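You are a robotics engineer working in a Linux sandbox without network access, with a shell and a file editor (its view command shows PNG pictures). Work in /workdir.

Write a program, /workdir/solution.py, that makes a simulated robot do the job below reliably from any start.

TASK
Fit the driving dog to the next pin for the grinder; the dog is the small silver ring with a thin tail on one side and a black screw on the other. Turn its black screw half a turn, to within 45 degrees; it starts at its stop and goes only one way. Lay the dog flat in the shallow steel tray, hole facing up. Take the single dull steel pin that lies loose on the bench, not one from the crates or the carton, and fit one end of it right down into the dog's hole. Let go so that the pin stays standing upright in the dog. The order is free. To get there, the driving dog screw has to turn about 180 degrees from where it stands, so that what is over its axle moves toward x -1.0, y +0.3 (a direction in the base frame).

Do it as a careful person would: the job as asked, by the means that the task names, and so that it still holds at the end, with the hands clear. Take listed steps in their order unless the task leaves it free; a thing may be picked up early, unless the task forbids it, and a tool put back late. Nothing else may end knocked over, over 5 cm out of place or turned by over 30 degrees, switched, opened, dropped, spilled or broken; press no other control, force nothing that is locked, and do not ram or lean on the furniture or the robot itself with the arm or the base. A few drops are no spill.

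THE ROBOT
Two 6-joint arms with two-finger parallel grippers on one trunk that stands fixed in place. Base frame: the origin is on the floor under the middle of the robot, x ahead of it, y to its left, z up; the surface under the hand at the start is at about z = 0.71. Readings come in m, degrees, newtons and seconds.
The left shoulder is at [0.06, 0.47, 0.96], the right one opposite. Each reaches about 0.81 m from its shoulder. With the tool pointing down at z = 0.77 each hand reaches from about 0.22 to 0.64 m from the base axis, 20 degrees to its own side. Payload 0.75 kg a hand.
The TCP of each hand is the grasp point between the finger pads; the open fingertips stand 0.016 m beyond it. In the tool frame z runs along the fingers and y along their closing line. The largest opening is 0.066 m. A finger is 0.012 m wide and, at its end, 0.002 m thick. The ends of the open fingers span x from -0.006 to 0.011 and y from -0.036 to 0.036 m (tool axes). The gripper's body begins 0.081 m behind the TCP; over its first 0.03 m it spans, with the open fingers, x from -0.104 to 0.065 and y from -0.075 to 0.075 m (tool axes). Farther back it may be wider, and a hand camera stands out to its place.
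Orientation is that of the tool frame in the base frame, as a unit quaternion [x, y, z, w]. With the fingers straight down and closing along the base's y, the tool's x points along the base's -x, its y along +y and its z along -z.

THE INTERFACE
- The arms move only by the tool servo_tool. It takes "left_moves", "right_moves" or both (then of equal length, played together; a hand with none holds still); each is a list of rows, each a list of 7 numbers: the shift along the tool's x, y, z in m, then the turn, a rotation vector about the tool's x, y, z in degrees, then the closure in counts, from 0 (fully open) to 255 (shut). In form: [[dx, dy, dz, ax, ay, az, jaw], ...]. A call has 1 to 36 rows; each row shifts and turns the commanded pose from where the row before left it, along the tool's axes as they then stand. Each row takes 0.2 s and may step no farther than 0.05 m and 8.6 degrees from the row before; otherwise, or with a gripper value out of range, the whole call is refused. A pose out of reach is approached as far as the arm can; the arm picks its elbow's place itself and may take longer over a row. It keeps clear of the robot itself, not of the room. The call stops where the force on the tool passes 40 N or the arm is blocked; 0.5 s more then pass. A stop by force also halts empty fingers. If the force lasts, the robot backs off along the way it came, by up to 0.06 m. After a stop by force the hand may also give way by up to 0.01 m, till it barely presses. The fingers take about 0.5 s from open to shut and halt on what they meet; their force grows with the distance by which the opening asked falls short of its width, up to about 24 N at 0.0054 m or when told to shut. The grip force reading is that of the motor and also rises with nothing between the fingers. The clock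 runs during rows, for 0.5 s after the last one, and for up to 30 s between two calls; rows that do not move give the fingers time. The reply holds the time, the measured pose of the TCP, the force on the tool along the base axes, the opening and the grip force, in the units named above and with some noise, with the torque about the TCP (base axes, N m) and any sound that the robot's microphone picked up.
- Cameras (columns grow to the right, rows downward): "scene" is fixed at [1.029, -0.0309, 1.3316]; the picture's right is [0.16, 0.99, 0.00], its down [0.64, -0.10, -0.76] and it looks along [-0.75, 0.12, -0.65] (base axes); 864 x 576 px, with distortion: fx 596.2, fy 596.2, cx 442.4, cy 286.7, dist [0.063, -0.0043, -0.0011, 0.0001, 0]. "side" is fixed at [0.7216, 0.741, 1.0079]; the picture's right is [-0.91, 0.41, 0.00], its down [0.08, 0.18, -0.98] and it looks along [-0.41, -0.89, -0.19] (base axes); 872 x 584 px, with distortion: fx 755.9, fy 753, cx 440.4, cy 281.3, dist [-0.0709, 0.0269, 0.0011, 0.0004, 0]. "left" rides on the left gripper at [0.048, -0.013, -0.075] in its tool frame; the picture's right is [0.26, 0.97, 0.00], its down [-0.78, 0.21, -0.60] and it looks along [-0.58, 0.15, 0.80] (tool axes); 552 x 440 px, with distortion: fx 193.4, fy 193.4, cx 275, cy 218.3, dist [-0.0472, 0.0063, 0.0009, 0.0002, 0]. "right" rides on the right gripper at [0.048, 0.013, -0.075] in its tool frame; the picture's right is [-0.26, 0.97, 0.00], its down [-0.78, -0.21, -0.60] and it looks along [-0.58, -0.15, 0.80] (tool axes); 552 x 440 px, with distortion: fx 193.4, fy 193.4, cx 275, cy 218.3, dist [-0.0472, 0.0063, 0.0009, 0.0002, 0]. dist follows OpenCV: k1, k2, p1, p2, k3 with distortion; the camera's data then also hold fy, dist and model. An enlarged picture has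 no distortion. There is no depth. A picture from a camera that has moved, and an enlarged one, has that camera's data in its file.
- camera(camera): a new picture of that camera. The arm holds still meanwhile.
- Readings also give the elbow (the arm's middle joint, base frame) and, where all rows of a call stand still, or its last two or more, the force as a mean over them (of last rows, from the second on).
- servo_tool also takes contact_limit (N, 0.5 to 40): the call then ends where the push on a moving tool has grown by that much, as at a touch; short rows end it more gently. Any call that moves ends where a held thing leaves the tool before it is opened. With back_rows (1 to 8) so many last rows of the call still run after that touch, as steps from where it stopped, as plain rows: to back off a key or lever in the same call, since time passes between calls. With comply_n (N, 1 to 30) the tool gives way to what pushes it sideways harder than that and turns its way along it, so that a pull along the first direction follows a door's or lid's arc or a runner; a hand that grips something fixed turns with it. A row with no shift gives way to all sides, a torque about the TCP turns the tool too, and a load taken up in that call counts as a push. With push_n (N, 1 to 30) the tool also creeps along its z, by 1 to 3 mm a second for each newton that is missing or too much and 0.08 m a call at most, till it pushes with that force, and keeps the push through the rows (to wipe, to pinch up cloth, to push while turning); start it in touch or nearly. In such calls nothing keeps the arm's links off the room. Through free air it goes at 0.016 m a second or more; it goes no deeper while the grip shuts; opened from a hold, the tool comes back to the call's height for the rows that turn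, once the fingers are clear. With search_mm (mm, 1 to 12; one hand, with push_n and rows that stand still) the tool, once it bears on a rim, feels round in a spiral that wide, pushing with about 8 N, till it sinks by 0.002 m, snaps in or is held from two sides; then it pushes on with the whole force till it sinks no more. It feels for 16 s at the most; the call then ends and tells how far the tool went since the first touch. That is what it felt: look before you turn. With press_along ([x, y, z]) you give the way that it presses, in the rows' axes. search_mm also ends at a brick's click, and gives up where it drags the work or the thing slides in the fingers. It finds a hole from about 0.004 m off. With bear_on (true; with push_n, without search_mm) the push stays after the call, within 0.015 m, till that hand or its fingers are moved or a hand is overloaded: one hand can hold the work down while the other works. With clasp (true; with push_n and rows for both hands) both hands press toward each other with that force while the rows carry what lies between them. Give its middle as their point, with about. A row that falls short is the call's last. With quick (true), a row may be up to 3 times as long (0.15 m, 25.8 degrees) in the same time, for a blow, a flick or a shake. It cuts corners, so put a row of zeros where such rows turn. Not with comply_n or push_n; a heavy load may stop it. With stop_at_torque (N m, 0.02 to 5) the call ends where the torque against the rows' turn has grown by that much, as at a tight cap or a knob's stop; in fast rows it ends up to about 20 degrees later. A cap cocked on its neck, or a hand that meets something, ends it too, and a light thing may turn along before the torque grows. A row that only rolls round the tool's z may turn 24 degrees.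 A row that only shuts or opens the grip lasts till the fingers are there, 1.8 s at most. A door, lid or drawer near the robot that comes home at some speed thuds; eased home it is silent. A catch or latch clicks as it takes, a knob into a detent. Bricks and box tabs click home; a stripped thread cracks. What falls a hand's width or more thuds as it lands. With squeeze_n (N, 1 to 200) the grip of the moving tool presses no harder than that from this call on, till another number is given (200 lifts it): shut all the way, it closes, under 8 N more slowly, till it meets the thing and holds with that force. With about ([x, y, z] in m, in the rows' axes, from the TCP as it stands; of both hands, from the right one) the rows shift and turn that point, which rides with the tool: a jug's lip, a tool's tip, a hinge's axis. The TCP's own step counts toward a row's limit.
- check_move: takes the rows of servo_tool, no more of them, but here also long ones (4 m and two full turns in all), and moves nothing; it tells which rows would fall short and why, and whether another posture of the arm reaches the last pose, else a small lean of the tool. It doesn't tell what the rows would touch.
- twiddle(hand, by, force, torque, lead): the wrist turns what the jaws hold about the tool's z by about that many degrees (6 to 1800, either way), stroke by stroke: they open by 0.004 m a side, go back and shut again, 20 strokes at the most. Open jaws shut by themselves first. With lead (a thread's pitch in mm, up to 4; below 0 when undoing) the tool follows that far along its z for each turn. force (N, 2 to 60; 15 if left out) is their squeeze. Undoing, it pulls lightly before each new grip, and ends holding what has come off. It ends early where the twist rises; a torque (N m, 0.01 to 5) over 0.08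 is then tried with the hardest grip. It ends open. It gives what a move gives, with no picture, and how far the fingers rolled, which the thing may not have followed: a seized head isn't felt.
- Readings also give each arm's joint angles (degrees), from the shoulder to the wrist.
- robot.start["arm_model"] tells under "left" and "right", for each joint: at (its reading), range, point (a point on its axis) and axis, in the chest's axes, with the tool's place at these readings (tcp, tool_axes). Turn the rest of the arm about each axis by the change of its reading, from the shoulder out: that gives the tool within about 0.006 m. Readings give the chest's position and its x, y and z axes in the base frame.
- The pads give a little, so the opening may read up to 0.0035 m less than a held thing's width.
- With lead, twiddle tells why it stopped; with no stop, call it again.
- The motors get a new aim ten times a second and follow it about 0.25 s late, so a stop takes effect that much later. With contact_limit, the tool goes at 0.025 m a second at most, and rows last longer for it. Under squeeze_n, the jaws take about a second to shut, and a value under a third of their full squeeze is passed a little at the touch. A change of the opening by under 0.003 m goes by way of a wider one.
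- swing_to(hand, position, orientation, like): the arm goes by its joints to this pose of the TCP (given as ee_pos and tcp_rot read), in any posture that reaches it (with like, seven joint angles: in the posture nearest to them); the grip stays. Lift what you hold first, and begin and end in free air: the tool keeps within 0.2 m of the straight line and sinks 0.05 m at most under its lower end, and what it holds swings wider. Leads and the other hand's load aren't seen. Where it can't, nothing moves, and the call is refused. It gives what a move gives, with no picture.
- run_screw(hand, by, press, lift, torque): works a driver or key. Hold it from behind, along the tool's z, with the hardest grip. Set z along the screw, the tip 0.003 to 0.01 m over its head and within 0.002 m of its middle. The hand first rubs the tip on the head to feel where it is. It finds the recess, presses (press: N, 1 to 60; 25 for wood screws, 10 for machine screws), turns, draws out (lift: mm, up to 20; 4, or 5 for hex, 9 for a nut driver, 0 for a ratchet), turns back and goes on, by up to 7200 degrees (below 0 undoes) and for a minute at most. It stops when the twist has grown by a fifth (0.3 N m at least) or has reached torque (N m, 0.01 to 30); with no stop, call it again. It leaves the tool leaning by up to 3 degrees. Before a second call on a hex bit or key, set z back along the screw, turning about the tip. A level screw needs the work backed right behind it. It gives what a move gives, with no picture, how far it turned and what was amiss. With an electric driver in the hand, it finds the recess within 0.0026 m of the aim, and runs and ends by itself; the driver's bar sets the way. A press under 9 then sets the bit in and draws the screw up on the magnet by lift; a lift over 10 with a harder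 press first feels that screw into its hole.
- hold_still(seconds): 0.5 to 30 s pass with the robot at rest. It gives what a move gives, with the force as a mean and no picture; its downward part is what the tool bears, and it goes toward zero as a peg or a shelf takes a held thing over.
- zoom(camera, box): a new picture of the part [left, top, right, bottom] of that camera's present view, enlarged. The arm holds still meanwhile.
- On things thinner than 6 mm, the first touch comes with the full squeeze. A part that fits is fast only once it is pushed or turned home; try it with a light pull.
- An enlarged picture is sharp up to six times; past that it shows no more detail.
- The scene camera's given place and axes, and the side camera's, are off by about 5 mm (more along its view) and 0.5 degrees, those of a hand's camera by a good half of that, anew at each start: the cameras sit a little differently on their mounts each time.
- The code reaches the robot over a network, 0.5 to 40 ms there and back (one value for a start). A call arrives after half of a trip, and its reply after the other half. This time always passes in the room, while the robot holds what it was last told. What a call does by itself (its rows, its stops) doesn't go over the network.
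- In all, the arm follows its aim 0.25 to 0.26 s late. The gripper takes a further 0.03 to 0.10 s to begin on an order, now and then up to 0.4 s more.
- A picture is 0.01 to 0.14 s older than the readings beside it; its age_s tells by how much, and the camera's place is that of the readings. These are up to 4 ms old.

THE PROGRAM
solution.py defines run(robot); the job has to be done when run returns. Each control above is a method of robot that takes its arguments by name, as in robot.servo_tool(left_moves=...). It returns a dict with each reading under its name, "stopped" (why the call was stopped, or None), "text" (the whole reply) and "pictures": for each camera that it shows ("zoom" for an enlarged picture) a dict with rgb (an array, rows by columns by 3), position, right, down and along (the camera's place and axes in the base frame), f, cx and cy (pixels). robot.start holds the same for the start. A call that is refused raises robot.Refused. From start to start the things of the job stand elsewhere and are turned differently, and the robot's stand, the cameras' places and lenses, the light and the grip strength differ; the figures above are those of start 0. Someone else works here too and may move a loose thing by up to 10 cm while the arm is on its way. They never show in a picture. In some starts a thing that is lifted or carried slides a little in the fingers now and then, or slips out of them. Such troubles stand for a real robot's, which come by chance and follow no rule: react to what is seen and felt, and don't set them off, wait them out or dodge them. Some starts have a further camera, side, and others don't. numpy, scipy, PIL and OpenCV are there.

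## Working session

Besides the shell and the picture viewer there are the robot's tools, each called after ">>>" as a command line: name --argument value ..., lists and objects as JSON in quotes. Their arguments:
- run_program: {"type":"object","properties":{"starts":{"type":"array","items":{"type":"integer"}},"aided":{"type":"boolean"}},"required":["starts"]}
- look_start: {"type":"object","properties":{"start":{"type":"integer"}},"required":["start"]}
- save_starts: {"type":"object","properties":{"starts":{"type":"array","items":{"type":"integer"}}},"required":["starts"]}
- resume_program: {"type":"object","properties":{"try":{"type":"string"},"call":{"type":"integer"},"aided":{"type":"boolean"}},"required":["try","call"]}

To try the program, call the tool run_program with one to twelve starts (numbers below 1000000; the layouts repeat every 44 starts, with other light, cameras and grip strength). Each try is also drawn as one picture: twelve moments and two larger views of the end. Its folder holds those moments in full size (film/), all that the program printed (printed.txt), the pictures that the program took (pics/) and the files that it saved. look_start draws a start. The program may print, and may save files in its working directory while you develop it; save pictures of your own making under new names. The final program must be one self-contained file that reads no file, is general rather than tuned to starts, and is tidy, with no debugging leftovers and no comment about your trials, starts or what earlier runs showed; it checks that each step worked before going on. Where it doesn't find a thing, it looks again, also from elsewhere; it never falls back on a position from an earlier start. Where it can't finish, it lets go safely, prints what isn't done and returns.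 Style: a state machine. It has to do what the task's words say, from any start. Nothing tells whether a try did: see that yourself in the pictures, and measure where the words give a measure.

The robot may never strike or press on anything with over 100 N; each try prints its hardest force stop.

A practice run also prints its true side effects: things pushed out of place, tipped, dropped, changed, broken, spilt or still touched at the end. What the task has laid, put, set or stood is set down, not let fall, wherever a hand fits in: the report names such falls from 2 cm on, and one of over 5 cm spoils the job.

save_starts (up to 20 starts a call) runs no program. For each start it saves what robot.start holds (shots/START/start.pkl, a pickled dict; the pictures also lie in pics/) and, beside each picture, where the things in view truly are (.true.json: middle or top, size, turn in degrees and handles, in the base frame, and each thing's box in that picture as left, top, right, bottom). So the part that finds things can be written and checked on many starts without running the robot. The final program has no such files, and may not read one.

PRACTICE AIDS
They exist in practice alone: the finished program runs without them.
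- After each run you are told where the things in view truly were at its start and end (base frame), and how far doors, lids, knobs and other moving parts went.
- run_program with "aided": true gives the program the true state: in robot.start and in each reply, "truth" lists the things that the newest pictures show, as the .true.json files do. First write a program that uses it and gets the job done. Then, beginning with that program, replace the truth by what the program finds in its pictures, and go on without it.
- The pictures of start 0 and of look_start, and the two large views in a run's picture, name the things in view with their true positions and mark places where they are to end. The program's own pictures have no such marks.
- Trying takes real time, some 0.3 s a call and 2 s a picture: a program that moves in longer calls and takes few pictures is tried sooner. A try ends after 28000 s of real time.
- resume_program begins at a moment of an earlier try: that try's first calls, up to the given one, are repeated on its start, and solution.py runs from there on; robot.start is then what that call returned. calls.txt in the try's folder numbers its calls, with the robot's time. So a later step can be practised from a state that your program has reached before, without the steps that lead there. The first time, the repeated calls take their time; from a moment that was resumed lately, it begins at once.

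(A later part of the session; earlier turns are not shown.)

View /workdir/pics/m0.png

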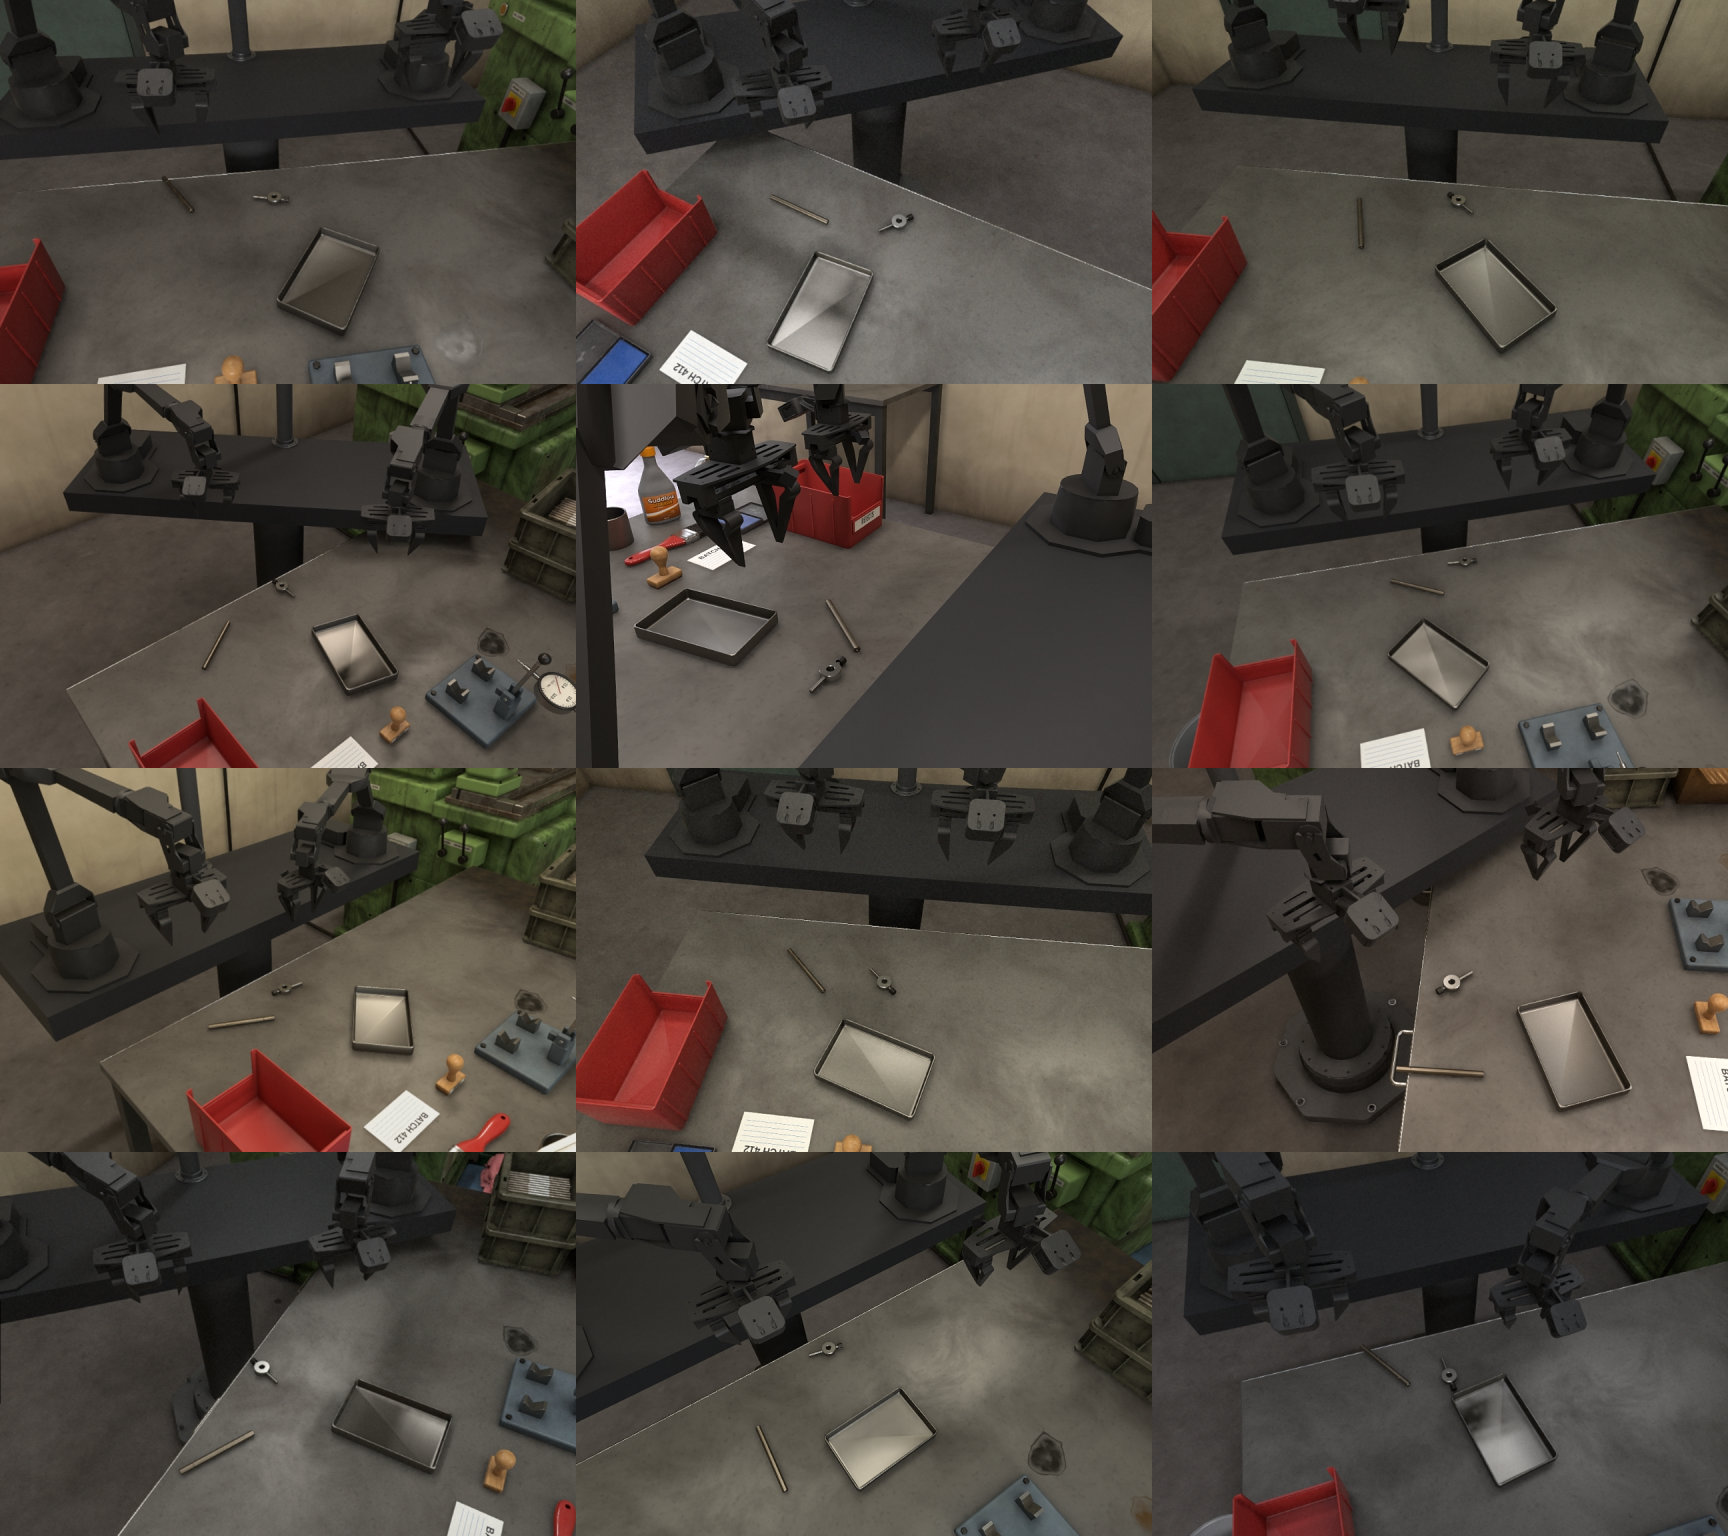

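View /workdir/pics/m1.png

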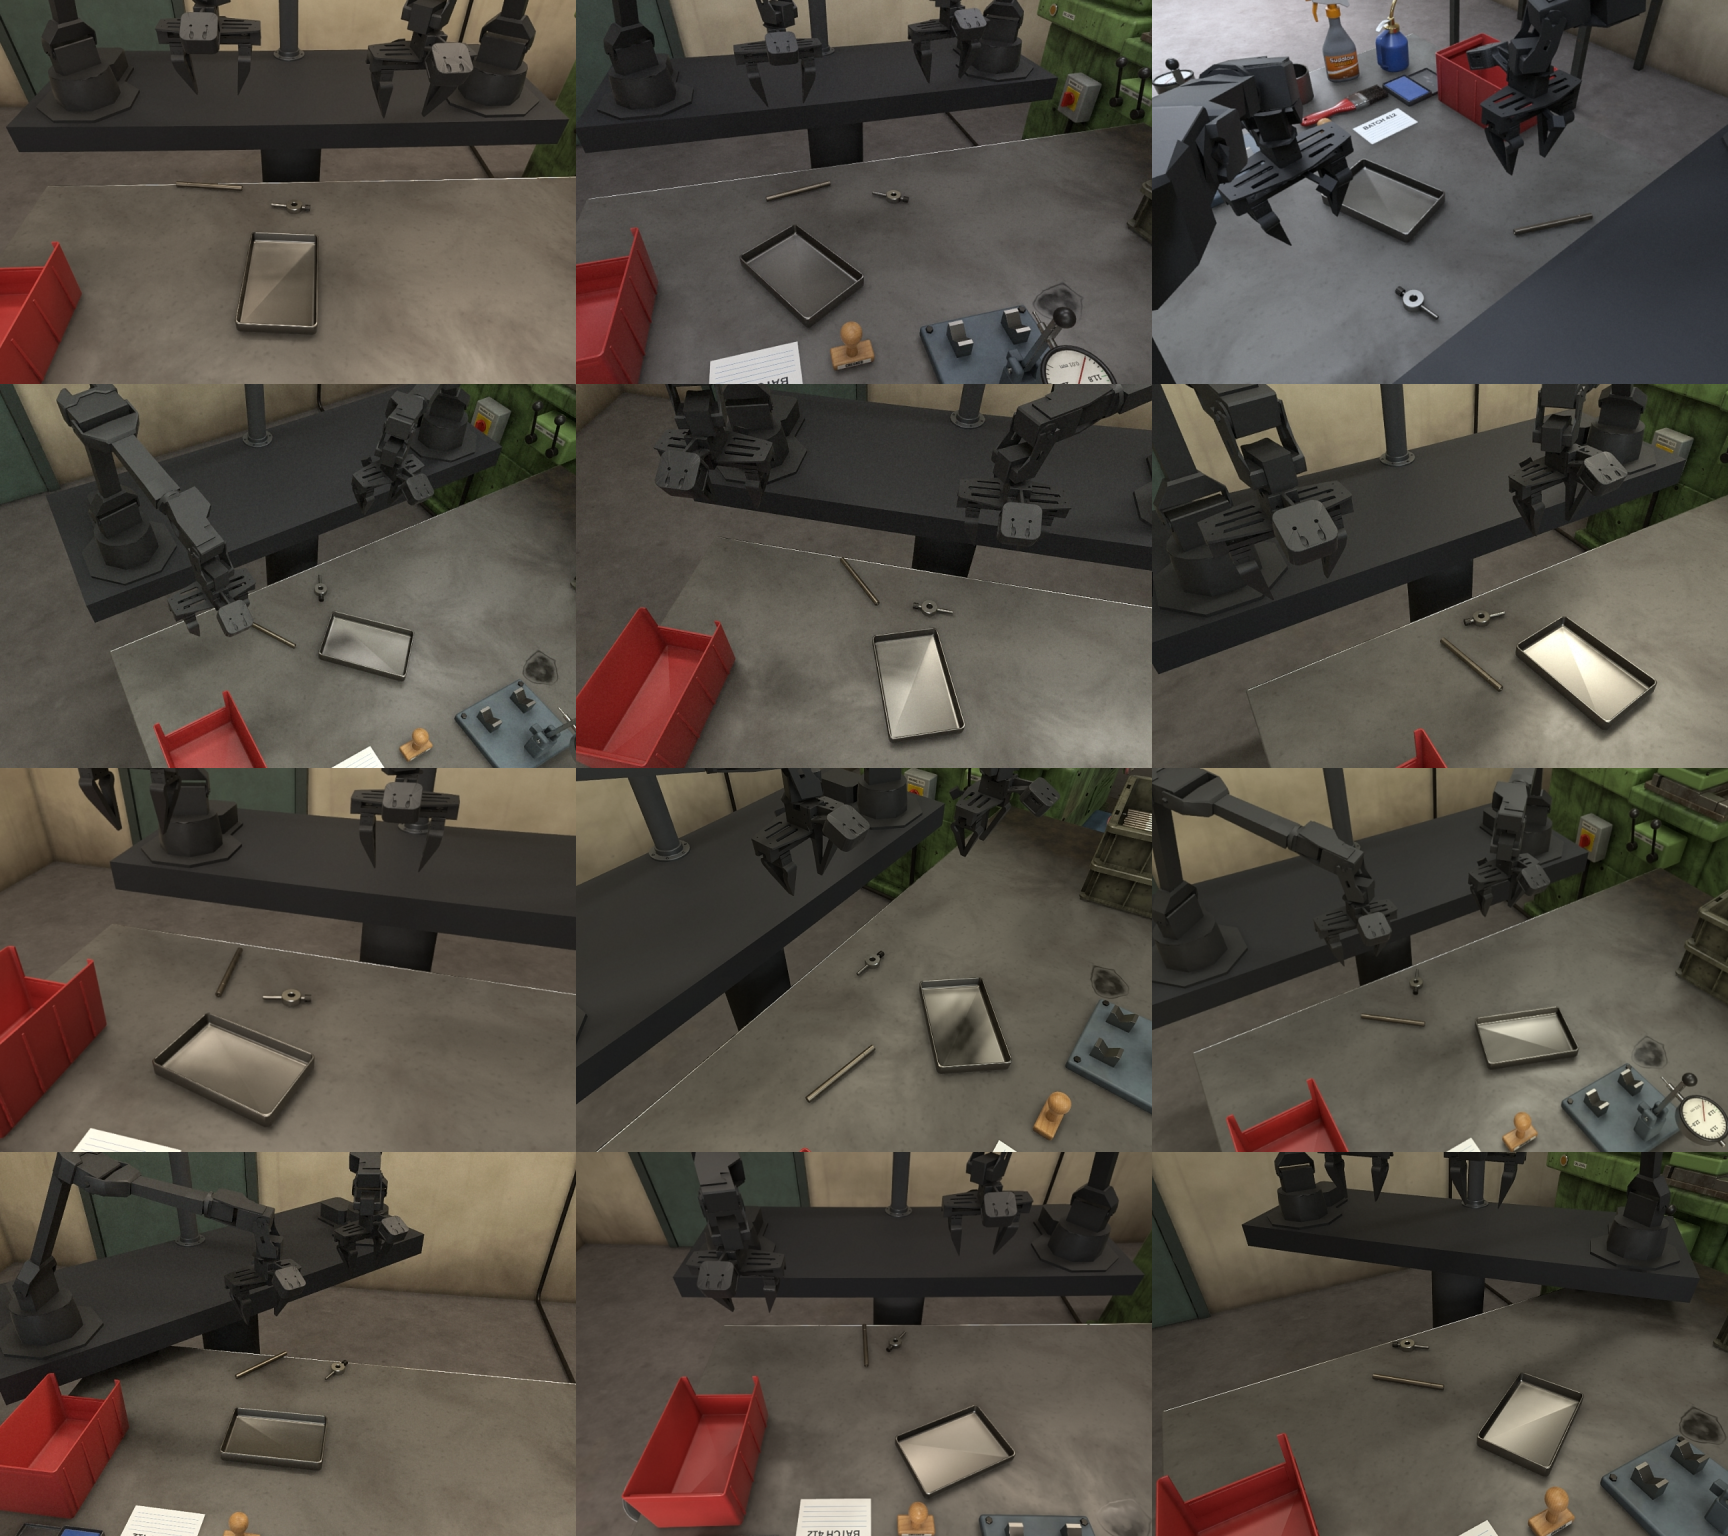

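```bash
cd /workdir; cat > solution.py <<'E'
import numpy as np, json
def proj(p, X):
    d=np.array(X)-p['position']; z=d@p['along']
    return p['cx']+p['f']*(d@p['right'])/z, p['cy']+p['f']*(d@p['down'])/z
def run(robot):
    s=robot.start
    print(s.keys())
    print(json.dumps(s['truth']))
    T=s['truth']
    if isinstance(T,dict): T=T.get('things',T)
    for name,h in (('driving dog',48),('unground steel pin',72)):
        t=[x for x in T if x['name']==name][0]
        for cam in ('scene','side'):
            u,v=proj(s['pictures'][cam],t['centre'])
            r=robot.zoom(camera=cam,box=[int(u-h),int(v-h*2/3),int(u+h),int(v+h*2/3)])
            print(r.keys(), r['text'], {k:(v if k!='rgb' else v.shape) for k,v in r['pictures']['zoom'].items()})
    r=robot.servo_tool(right_moves=[[0,0,0.01,0,0,0,255]]*3)
    print(r['text'], r['pictures'].keys(), r.keys())
    print(r.get('truth'))
    u,v=proj(s['pictures']['side'],r['right_ee_pos']);h=120
    r=robot.zoom(camera='side',box=[int(u-h),int(v-h*1.2),int(u+h),int(v+h*.2)])
    r=robot.zoom(camera='right',box=[200,120,350,240])
    print({k:(v if k!='rgb' else v.shape) for k,v in r['pictures']['zoom'].items()})
    r=robot.check_move(right_moves=[[0,0,0.1,0,0,0,255],[0,0,0,90,0,0,255],[0,0,0.5,0,0,0,255]])
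    print(r)
    r=robot.camera(camera='right')
    print(r['text'],r.keys())
    r=robot.hold_still(seconds=0.5)
    print(r['text'],r.keys())
    print([a for a in dir(robot)])
E
```

```text
(no output)
```

>>> run_program --starts '[0]' --aided true

```text
start 0: the program ran to its end; ended at 3 s after 10 calls; force stops 0; side effects: none; picture: runs/004_start0/film.png
truly, at the start (base frame, m): driving dog screw middle [0.35, 0.061, 0.717], turned to 0.0 degrees (shut 0.0, open 450.0); driving dog middle [0.337, 0.018, 0.717], turned 73.0 degrees; steel tray top [0.58, 0.113, 0.713], turned -35.0 degrees; unground steel pin middle [0.289, -0.187, 0.716], turned -151.0 degrees; driving dog bore top [0.342, 0.034, 0.71], turned 53.0 degrees; steel tray middle [0.58, 0.113, 0.722], turned -35.0 degrees; rubber stamp middle [0.75, -0.07, 0.749], turned 90.0 degrees; index card middle [0.74, -0.21, 0.711], turned -90.0 degrees; red reject bin middle [0.63, -0.44, 0.772], turned -90.0 degrees
truly, at the end (base frame, m): driving dog screw middle [0.35, 0.061, 0.717], turned to 0.0 degrees (shut 0.0, open 450.0); driving dog middle [0.337, 0.018, 0.717], turned 73.0 degrees; steel tray top [0.58, 0.113, 0.713], turned -35.0 degrees; unground steel pin middle [0.289, -0.187, 0.716], turned -151.0 degrees; driving dog bore top [0.342, 0.034, 0.71], turned 53.0 degrees; steel tray middle [0.58, 0.113, 0.722], turned -35.0 degrees; rubber stamp middle [0.75, -0.07, 0.749], turned 90.0 degrees; index card middle [0.74, -0.21, 0.711], turned -90.0 degrees; red reject bin middle [0.63, -0.44, 0.772], turned -90.0 degrees
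truly, parts that move: driving dog screw turns from 0 (shut) to 450 (open) degrees: 0 at the start, 0 to 0 on the way, 0 at the end
aw': -151.0, 'tilt': 0, 'foot_top_z': [0.71, 0.722]}, {'name': 'driving dog bore', 'top': [0.342, 0.034, 0.71], 'size': [0.013, 0.013], 'yaw': 53.0}, {'name': 'steel tray', 'centre': [0.58, 0.113, 0.722], 'size': [0.2, 0.13, 0.025], 'yaw': -35.0, 'tilt': 0, 'foot_top_z': [0.71, 0.735]}, {'name': 'rubber stamp', 'centre': [0.75, -0.07, 0.749], 'size': [0.062, 0.032, 0.078], 'yaw': 90.0, 'tilt': 0, 'foot_top_z': [0.71, 0.788], 'handles': [[0.75, -0.07, 0.771]]}, {'name': 'index card', 'centre': [0.74, -0.21, 0.711], 'size': [0.127, 0.076, 0.002], 'yaw': -90.0, 'tilt': 0, 'foot_top_z': [0.71, 0.712]}, {'name': 'red reject bin', 'centre': [0.63, -0.44, 0.772], 'size': [0.15, 0.235, 0.125], 'yaw': -90.0, 'tilt': 0, 'foot_top_z': [0.71, 0.835], 'handles': [[0.516, -0.44, 0.775]]}], 'pictures': {}}
taken dict_keys(['stopped', 'text', 'taken', 'truth', 'pictures'])
time: 2.6
left_ee_pos: [0.4265, 0.3033, 1.0243]
left_tcp_rot: [0.0, 1.0, 0.002, -0.004]
left_wrist_force: [0.3, -1.7, -0.1]
left_mean force: [0.3, -0.61, -0.33]
left_torque: [0.06, -0.2, 0.04]
left_opening: 0.066
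left_grasp_force: 0.0
left_joint angles: [24.5, 8.9, 0.0, 85.6, -0.1, 86.0, 24.5]
left_elbow: [0.1561, 0.426, 1.247]
right_ee_pos: [0.3957, -0.1357, 0.931]
right_tcp_rot: [0.0, 1.0, 0.0, 0.002]
right_wrist_force: [2.6, 2.2, 6.2]
right_mean force: [3.14, 2.25, 5.8]
right_torque: [-0.23, 0.34, 0.02]
right_opening: 0.0
right_grasp_force: 19.0
right_joint angles: [44.9, 25.4, 0.0, 79.0, -0.1, 75.4, 44.9]
right_elbow: [0.189, -0.341, 1.2051]
chest position: [-0.0001, 0.0002, 0.9601]
chest axes: [[1.0, 0.0, 0.0], [0.0, 1.0, 0.0], [0.0, 0.0, 1.0]] dict_keys(['stopped', 'text', 'time', 'left_ee_pos', 'left_tcp_rot', 'left_wrist_force', 'left_mean force', 'left_torque', 'left_opening', 'left_grasp_force', 'left_joint angles', 'left_elbow', 'right_ee_pos', 'right_tcp_rot', 'right_wrist_force', 'right_mean force', 'right_torque', 'right_opening', 'right_grasp_force', 'right_joint angles', 'right_elbow', 'chest position', 'chest axes', 'truth', 'pictures'])
['Refused', '__class__', '__delattr__', '__dict__', '__dir__', '__doc__', '__eq__', '__firstlineno__', '__format__', '__ge__', '__getattr__', '__getattribute__', '__getstate__', '__gt__', '__hash__', '__init__', '__init_subclass__', '__le__', '__lt__', '__module__', '__ne__', '__new__', '__reduce__', '__reduce_ex__', '__repr__', '__setattr__', '__sizeof__', '__static_attributes__', '__str__', '__subclasshook__', '__weakref__', '_answer', '_n', 'start']
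```

```bash
cd /workdir/runs/004_start0; ls -R . | head -60; cat calls.txt; cut -c1-900 printed.txt | head -60
```

```text
.:
calls.txt
film
film.png
pics
printed.txt
solution.py

./film:
00_0s.png
01_0s.png
02_0s.png
03_0s.png
04_0s.png
05_0s.png
06_3s.png
07_3s.png
08_3s.png
09_3s.png
10_3s.png
11_3s.png

./pics:
000_left.json
000_left.png
000_right.json
000_right.png
000_scene.json
000_scene.png
000_side.json
000_side.png
001_zoom.json
001_zoom.png
002_zoom.json
002_zoom.png
003_zoom.json
003_zoom.png
004_zoom.json
004_zoom.png
006_zoom.json
006_zoom.png
007_zoom.json
007_zoom.png
009_right.json
009_right.png
1 0.1 s zoom
2 0.1 s zoom
3 0.2 s zoom
4 0.2 s zoom
5 1.4 s servo_tool
6 1.4 s zoom
7 1.5 s zoom
8 1.5 s check_move
9 1.6 s camera
10 2.6 s hold_still
dict_keys(['stopped', 'text', 'time', 'left_ee_pos', 'left_tcp_rot', 'left_wrist_force', 'left_torque', 'left_opening', 'left_grasp_force', 'left_joint angles', 'left_elbow', 'right_ee_pos', 'right_tcp_rot', 'right_wrist_force', 'right_torque', 'right_opening', 'right_grasp_force', 'right_joint angles', 'right_elbow', 'chest position', 'chest axes', 'truth', 'pictures', 'arm_model'])
[{"name": "driving dog screw", "centre": [0.35, 0.061, 0.717], "handles": [[0.35, 0.062, 0.717]], "moves": "turns", "axis": [-0.29, -0.96, 0.0], "pivot": [0.35, 0.061, 0.717], "now": 0.0, "shut_open": [0.0, 450.0]}, {"name": "driving dog", "centre": [0.337, 0.018, 0.717], "size": [0.067, 0.034, 0.014], "yaw": 73.0, "tilt": 0, "foot_top_z": [0.71, 0.724]}, {"name": "steel tray", "top": [0.58, 0.113, 0.713], "size": [0.186, 0.116], "yaw": -35.0}, {"name": "unground steel pin", "centre": [0.289, -0.187, 0.716], "size": [0.15, 0.012, 0.012], "yaw": -151.0, "tilt": 0, "foot_top_z": [0.71, 0.722]}, {"name": "driving dog bore", "top": [0.342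, 0.034, 0.71], "size": [0.013, 0.013], "yaw": 53.0}, {"name": "steel tray", "centre": [0.58, 0.113, 0.722], "size": [0.2, 0.13, 0.025], "yaw": -35.0, "tilt": 0, "foot_top_z": [0.71, 0.735]}, {"name": "rubber stamp", "centre": [0.75, -0.07, 0.749], "size": [
dict_keys(['stopped', 'text', '9.00 times; it has an f, cx and cy of its own', 'truth', 'pictures']) 9.00 times; it has an f, cx and cy of its own {'position': array([ 1.029 , -0.0309,  1.3316]), 'right': array([0.1577, 0.9875, 0.    ]), 'down': array([ 0.6422, -0.1025, -0.7597]), 'along': array([-0.7502,  0.1198, -0.6503]), 'f': 5364.4, 'cx': 785.9, 'cy': 195.3, 'age_s': 0.029, 'rgb': (576, 864, 3)}
dict_keys(['stopped', 'text', '9.03 times; it has an f, cx and cy of its own', 'truth', 'pictures']) 9.03 times; it has an f, cx and cy of its own {'position': array([0.7216, 0.741 , 1.0079]), 'right': array([-0.9101,  0.4144,  0.    ]), 'down': array([ 0.0802,  0.1762, -0.9811]), 'along': array([-0.4066, -0.8929, -0.1936]), 'f': 6829.2, 'cx': 40.9, 'cy': -723.3, 'age_s': 0.031, 'rgb': (583, 872, 3)}
dict_keys(['stopped', 'text', '6.02 times; it has an f, cx and cy of its own', 'truth', 'pictures']) 6.02 times; it has an f, cx and cy of its own {'position': array([ 1.029 , -0.0309,  1.3316]), 'right': array([0.1577, 0.9875, 0.    ]), 'down': array([ 0.6422, -0.1025, -0.7597]), 'along': array([-0.7502,  0.1198, -0.6503]), 'f': 3586.7, 'cx': 1461.0, 'cy': 255.8, 'age_s': 0.039, 'rgb': (576, 864, 3)}
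dict_keys(['stopped', 'text', '6.05 times; it has an f, cx and cy of its own', 'truth', 'pictures']) 6.05 times; it has an f, cx and cy of its own {'position': array([0.7216, 0.741 , 1.0079]), 'right': array([-0.9101,  0.4144,  0.    ]), 'down': array([ 0.0802,  0.1762, -0.9811]), 'along': array([-0.4066, -0.8929, -0.1936]), 'f': 4570.9, 'cx': 402.0, 'cy': -89.5, 'age_s': 0.031, 'rgb': (583, 872, 3)}
time: 1.4
left_ee_pos: [0.4265, 0.3033, 1.0243]
left_tcp_rot: [0.0, 1.0, 0.003, -0.004]
left_wrist_force: [-0.6, -0.2, 0.2]
left_torque: [0.06, -0.21, 0.01]
left_opening: 0.066
left_grasp_force: 0.0
left_joint angles: [24.5, 8.9, 0.0, 85.6, -0.1, 86.0, 24.5]
left_elbow: [0.1561, 0.426, 1.247]
right_ee_pos: [0.396, -0.1356, 0.9321]
right_tcp_rot: [0.0, 1.0, 0.0, 0.002]
right_wrist_force: [2.5, 1.9, 5.2]
right_torque: [-0.19, 0.32, 0.0]
right_opening: 0.0
right_grasp_force: 19.0
right_joint angles: [44.9, 25.4, 0.0, 78.8, -0.1, 75.6, 44.9]
right_elbow: [0.189, -0.341, 1.2051]
right joints allow a turn about the tool's z of: [130.0, -220.0]
chest position: [-0.0001, 0.0002, 0.9601]
chest axes: [[1.0, 0.0, 0.0], [0.0, 1.0, 0.0], [0.0, 0.0, 1.0]] dict_keys([]) dict_keys(['stopped', 'text', 'time', 'left_ee_pos', 'left_tcp_rot', 'left_wrist_force', 'left_torque', 'left_opening', 'left_grasp_force', 'left_joint angles', 'left_elbow', 'right_ee_pos', 'right_tcp_rot', 'right_wrist_force', 'right_torque', 'right_opening', 'right_grasp_force', 'right_joint angles', 'right_elbow', "right joints allow a turn about the tool's z of", 'chest position', 'chest axes', 'truth', 'pictures'])
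[{'name': 'driving dog screw', 'centre': [0.35, 0.061, 0.717], 'handles': [[0.35, 0.062, 0.717]], 'moves': 'turns', 'axis': [-0.29, -0.96, 0.0], 'pivot': [0.35, 0.061, 0.717], 'now': 0.0, 'shut_open': [0.0, 450.0]}, {'name': 'driving dog', 'centre': [0.337, 0.018, 0.717], 'size': [0.067, 0.034, 0.014], 'yaw': 73.0, 'tilt': 0, 'foot_top_z': [0.71, 0.724]}, {'name': 'steel tray', 'top': [0.58, 0.113, 0.713], 'size': [0.186, 0.116], 'yaw': -35.0}, {'name': 'unground steel pin', 'centre': [0.289, -0.187, 0.716], 'size': [0.15, 0.012, 0.012], 'yaw': -151.0, 'tilt': 0, 'foot_top_z': [0.71, 0.722]}, {'name': 'driving dog bore', 'top': [0.342, 0.034, 0.71], 'size': [0.013, 0.013], 'yaw': 53.0}, {'name': 'steel tray', 'centre': [0.58, 0.113, 0.722], 'size': [0.2, 0.13, 0.025], 'yaw': -35.0, 'tilt': 0, 'foot_top_z': [0.71, 0.735]}, {'name': 'rubber stamp', 'centre': [0.75, -0.07, 0.749], 'size': [
{'position': array([ 0.3482, -0.1231,  1.005 ]), 'right': array([0.2572, 0.9664, 0.0027]), 'down': array([ 0.772 , -0.2071,  0.6009]), 'along': array([ 0.5813, -0.1525, -0.7993]), 'f': 697.7, 'cx': 275.9, 'cy': 363.0, 'age_s': 0.052, 'rgb': (443, 552, 3)}
{'stopped': None, 'text': 'right hand would fall short: row 2, 3 (row 2: joint 2 at its end (1 is at the shoulder); short by 0.002 m and 37.0 degrees; another posture of the arm reaches the last pose)', 'right hand would fall short': 'row 2, 3 (row 2: joint 2 at its end (1 is at the shoulder); short by 0.002 m and 37.0 degrees; another posture of the arm reaches the last pose)', 'truth': [{'name': 'driving dog screw', 'centre': [0.35, 0.061, 0.717], 'handles': [[0.35, 0.062, 0.717]], 'moves': 'turns', 'axis': [-0.29, -0.96, 0.0], 'pivot': [0.35, 0.061, 0.717], 'now': 0.0, 'shut_open': [0.0, 450.0]}, {'name': 'driving dog', 'centre': [0.337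, 0.018, 0.717], 'size': [0.067, 0.034, 0.014], 'yaw': 73.0, 'tilt': 0, 'foot_top_z': [0.71, 0.724]}, {'name': 'steel tray', 'top': [0.58, 0.113, 0.713], 'size': [0.186, 0.116], 'yaw': -35.0}, {'name': 'unground steel pin', 'centre': [0.289, -0.187, 0.7
taken dict_keys(['stopped', 'text', 'taken', 'truth', 'pictures'])
time: 2.6
left_ee_pos: [0.4265, 0.3033, 1.0243]
left_tcp_rot: [0.0, 1.0, 0.002, -0.004]
left_wrist_force: [0.3, -1.7, -0.1]
left_mean force: [0.3, -0.61, -0.33]
left_torque: [0.06, -0.2, 0.04]
left_opening: 0.066
left_grasp_force: 0.0
left_joint angles: [24.5, 8.9, 0.0, 85.6, -0.1, 86.0, 24.5]
left_elbow: [0.1561, 0.426, 1.247]
right_ee_pos: [0.3957, -0.1357, 0.931]
right_tcp_rot: [0.0, 1.0, 0.0, 0.002]
right_wrist_force: [2.6, 2.2, 6.2]
right_mean force: [3.14, 2.25, 5.8]
right_torque: [-0.23, 0.34, 0.02]
right_opening: 0.0
right_grasp_force: 19.0
right_joint angles: [44.9, 25.4, 0.0, 79.0, -0.1, 75.4, 44.9]
right_elbow: [0.189, -0.341, 1.2051]
chest position: [-0.0001, 0.0002, 0.9601]
chest axes: [[1.0, 0.0, 0.0], [0.0, 1.0, 0.0], [0.0, 0.0, 1.0]] dict_keys(['stopped', 'text', 'time', 'left_ee_pos', 'left_tcp_rot', 'left_wrist_force', 'left_mean force', 'left_torque', 'left_opening', 'left_grasp_force', 'left_joint angles', 'left_elbow', 'right_ee_pos', 'right_tcp_rot', 'right_wrist_force', 'right_mean force', 'right_torque', 'right_opening', 'right_grasp_force', 'right_joint angles', 'right_elbow', 'chest position', 'chest axes', 'truth', 'pictures'])
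['Refused', '__class__', '__delattr__', '__dict__', '__dir__', '__doc__', '__eq__', '__firstlineno__', '__format__', '__ge__', '__getattr__', '__getattribute__', '__getstate__', '__gt__', '__hash__', '__init__', '__init_subclass__', '__le__', '__lt__', '__module__', '__ne__', '__new__', '__reduce__', '__reduce_ex__', '__repr__', '__setattr__', '__sizeof__', '__static_attributes__', '__str__', '__subclasshook__', '__weakref__', '_answer', '_n', 'start']
```

```bash
cd /workdir; cat > mont.py <<'E'
import sys,cv2,numpy as np
# usage: mont.py out cols width files...
out,cols,w=sys.argv[1],int(sys.argv[2]),int(sys.argv[3])
import os
g=float(os.environ.get('G',1))
ims=[]
for f in sys.argv[4:]:
    im=cv2.imread(f); s=w/im.shape[1]; im=cv2.resize(im,None,fx=s,fy=s,interpolation=cv2.INTER_AREA if s<1 else cv2.INTER_CUBIC)
    if g!=1: im=(255*(im/255.)**g).astype(np.uint8)
    cv2.putText(im,'/'.join(f.split('/')[-3::2]) if os.environ.get('L') else f.split('/')[-1],(3,12),0,0.4,(0,255,255),1); ims.append(im)
h=max(i.shape[0] for i in ims)
ims=[cv2.copyMakeBorder(i,0,h-i.shape[0],0,max(0,w-i.shape[1]),0)[:,:w] for i in ims]
while len(ims)%cols: ims.append(np.zeros_like(ims[0]))
cv2.imwrite(out,np.vstack([np.hstack(ims[i:i+cols]) for i in range(0,len(ims),cols)]))
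E
G=0.7 python3 mont.py pics/a.png 3 600 runs/004_start0/pics/00[1-7]_zoom.png
```

```text
(no output)
```

View /workdir/pics/a.png

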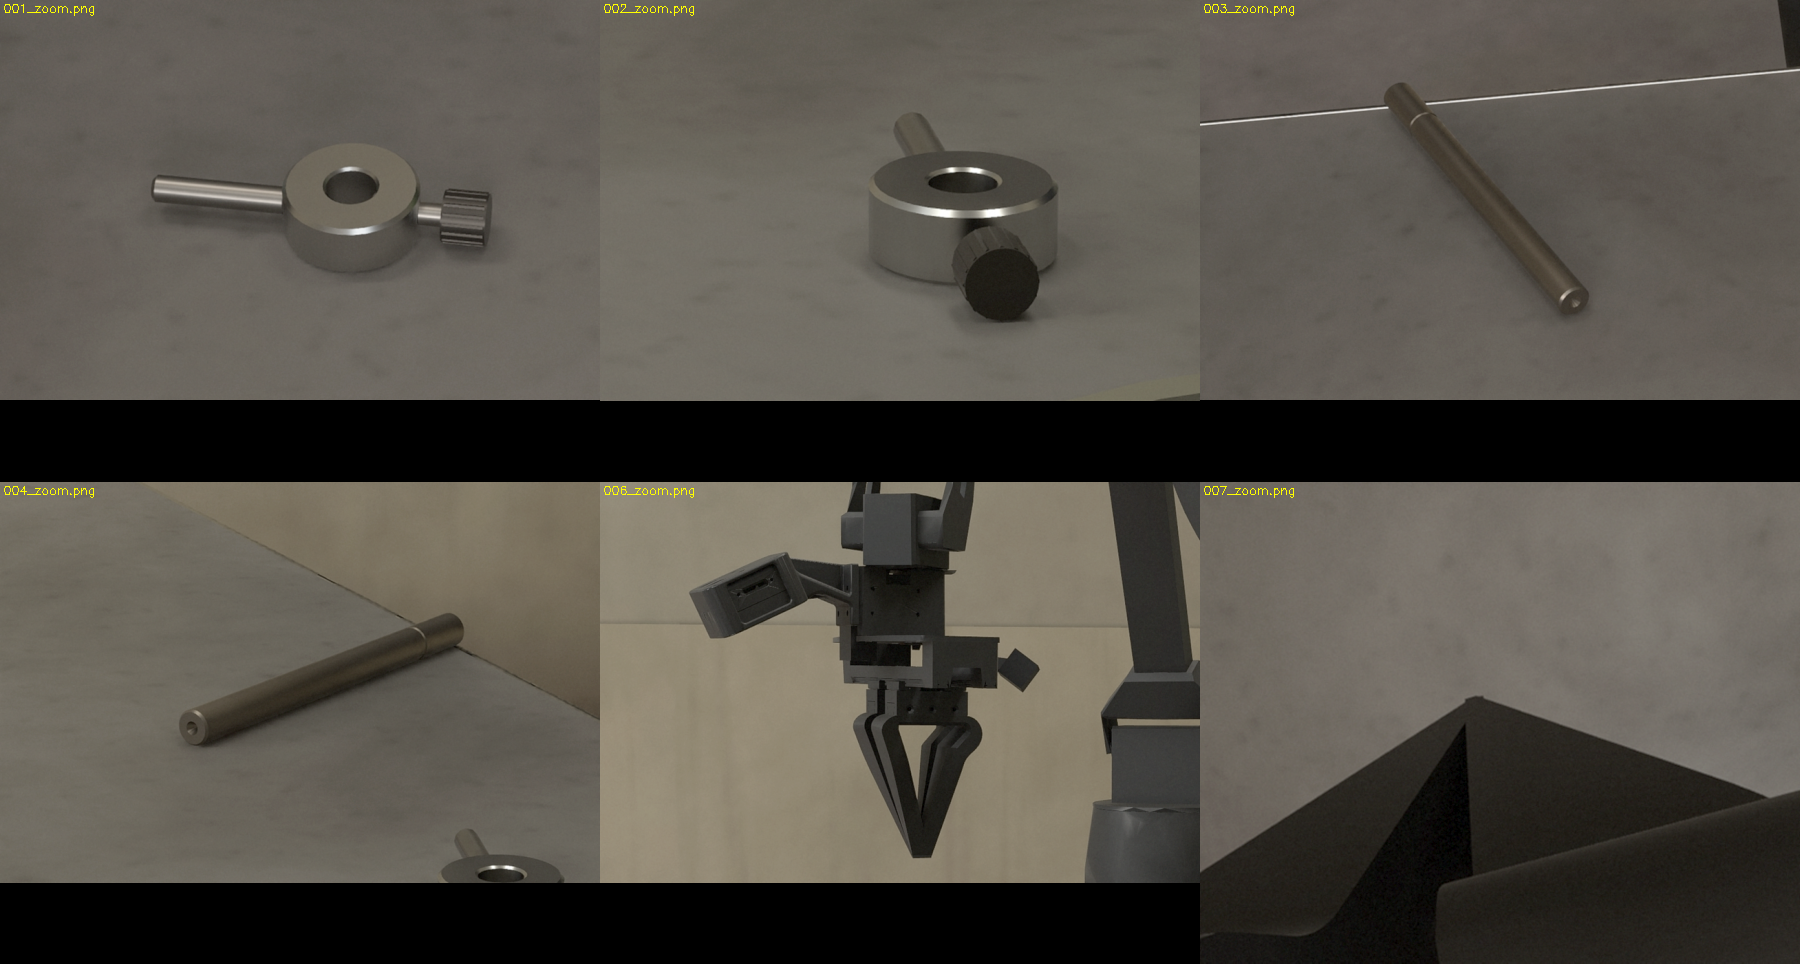

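```bash
mkdir -p /workdir/dev; cd /workdir; cat > solution.py <<'E'
import numpy as np, pickle, os, sys
def run(robot):
    print(os.getcwd(), os.path.exists('/workdir/dev'), sys.version)
    log=[]
    def mv(rows,**k):
        r=robot.servo_tool(right_moves=rows,**k); log.append((rows,r)); return r
    def hold(s):
        r=robot.hold_still(seconds=s); log.append((None,r))
    log.append((None,{k:v for k,v in robot.start.items() if k!='pictures'}))
    Z=[0,0,0,0,0,0,0]
    mv([[0,0,0.02,0,0,0,0]]*5)
    hold(1);hold(1);hold(3);hold(10)
    mv([Z]);mv([Z])
    for i in range(6): mv([[0,0,0.001,0,0,0,0]])
    for i in range(14): mv([[0,0,-0.001,0,0,0,0]])
    hold(5)
    for i in range(12): mv([[0,0.001,0,0,0,0,0]])
    hold(5)
    for i in range(8): mv([[0,0,0,0,0,0.5,0]])
    hold(5)
    for i in range(8): mv([[0,0,0,0,0.5,0,0]])
    hold(5)
    pickle.dump(log,open('log.pkl','wb'))
E
```

```text
(no output)
```

>>> run_program --starts '[0]' --aided true

```text
start 0: the program ran to its end; ended at 78 s after 59 calls; force stops 0; side effects: none; picture: runs/005_start0/film.png
truly, at the start (base frame, m): driving dog screw middle [0.35, 0.061, 0.717], turned to 0.0 degrees (shut 0.0, open 450.0); driving dog middle [0.337, 0.018, 0.717], turned 73.0 degrees; steel tray top [0.58, 0.113, 0.713], turned -35.0 degrees; unground steel pin middle [0.289, -0.187, 0.716], turned -151.0 degrees; driving dog bore top [0.342, 0.034, 0.71], turned 53.0 degrees; steel tray middle [0.58, 0.113, 0.722], turned -35.0 degrees; rubber stamp middle [0.75, -0.07, 0.749], turned 90.0 degrees; index card middle [0.74, -0.21, 0.711], turned -90.0 degrees; red reject bin middle [0.63, -0.44, 0.772], turned -90.0 degrees
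truly, at the end (base frame, m): driving dog screw middle [0.35, 0.061, 0.717], turned to 0.0 degrees (shut 0.0, open 450.0); driving dog middle [0.337, 0.018, 0.717], turned 73.0 degrees; steel tray top [0.58, 0.113, 0.713], turned -35.0 degrees; unground steel pin middle [0.289, -0.187, 0.716], turned -151.0 degrees; driving dog bore top [0.342, 0.034, 0.71], turned 53.0 degrees; steel tray middle [0.58, 0.113, 0.722], turned -35.0 degrees; rubber stamp middle [0.75, -0.07, 0.749], turned 90.0 degrees; index card middle [0.74, -0.21, 0.711], turned -90.0 degrees; red reject bin middle [0.63, -0.44, 0.772], turned -90.0 degrees
truly, parts that move: driving dog screw turns from 0 (shut) to 450 (open) degrees: 0 at the start, 0 to 0 on the way, 0 at the end
/workdir/runs/005_start0 True 3.13.15 (main, Aug  5 2026, 12:25:43) [GCC 15.3.0]
```

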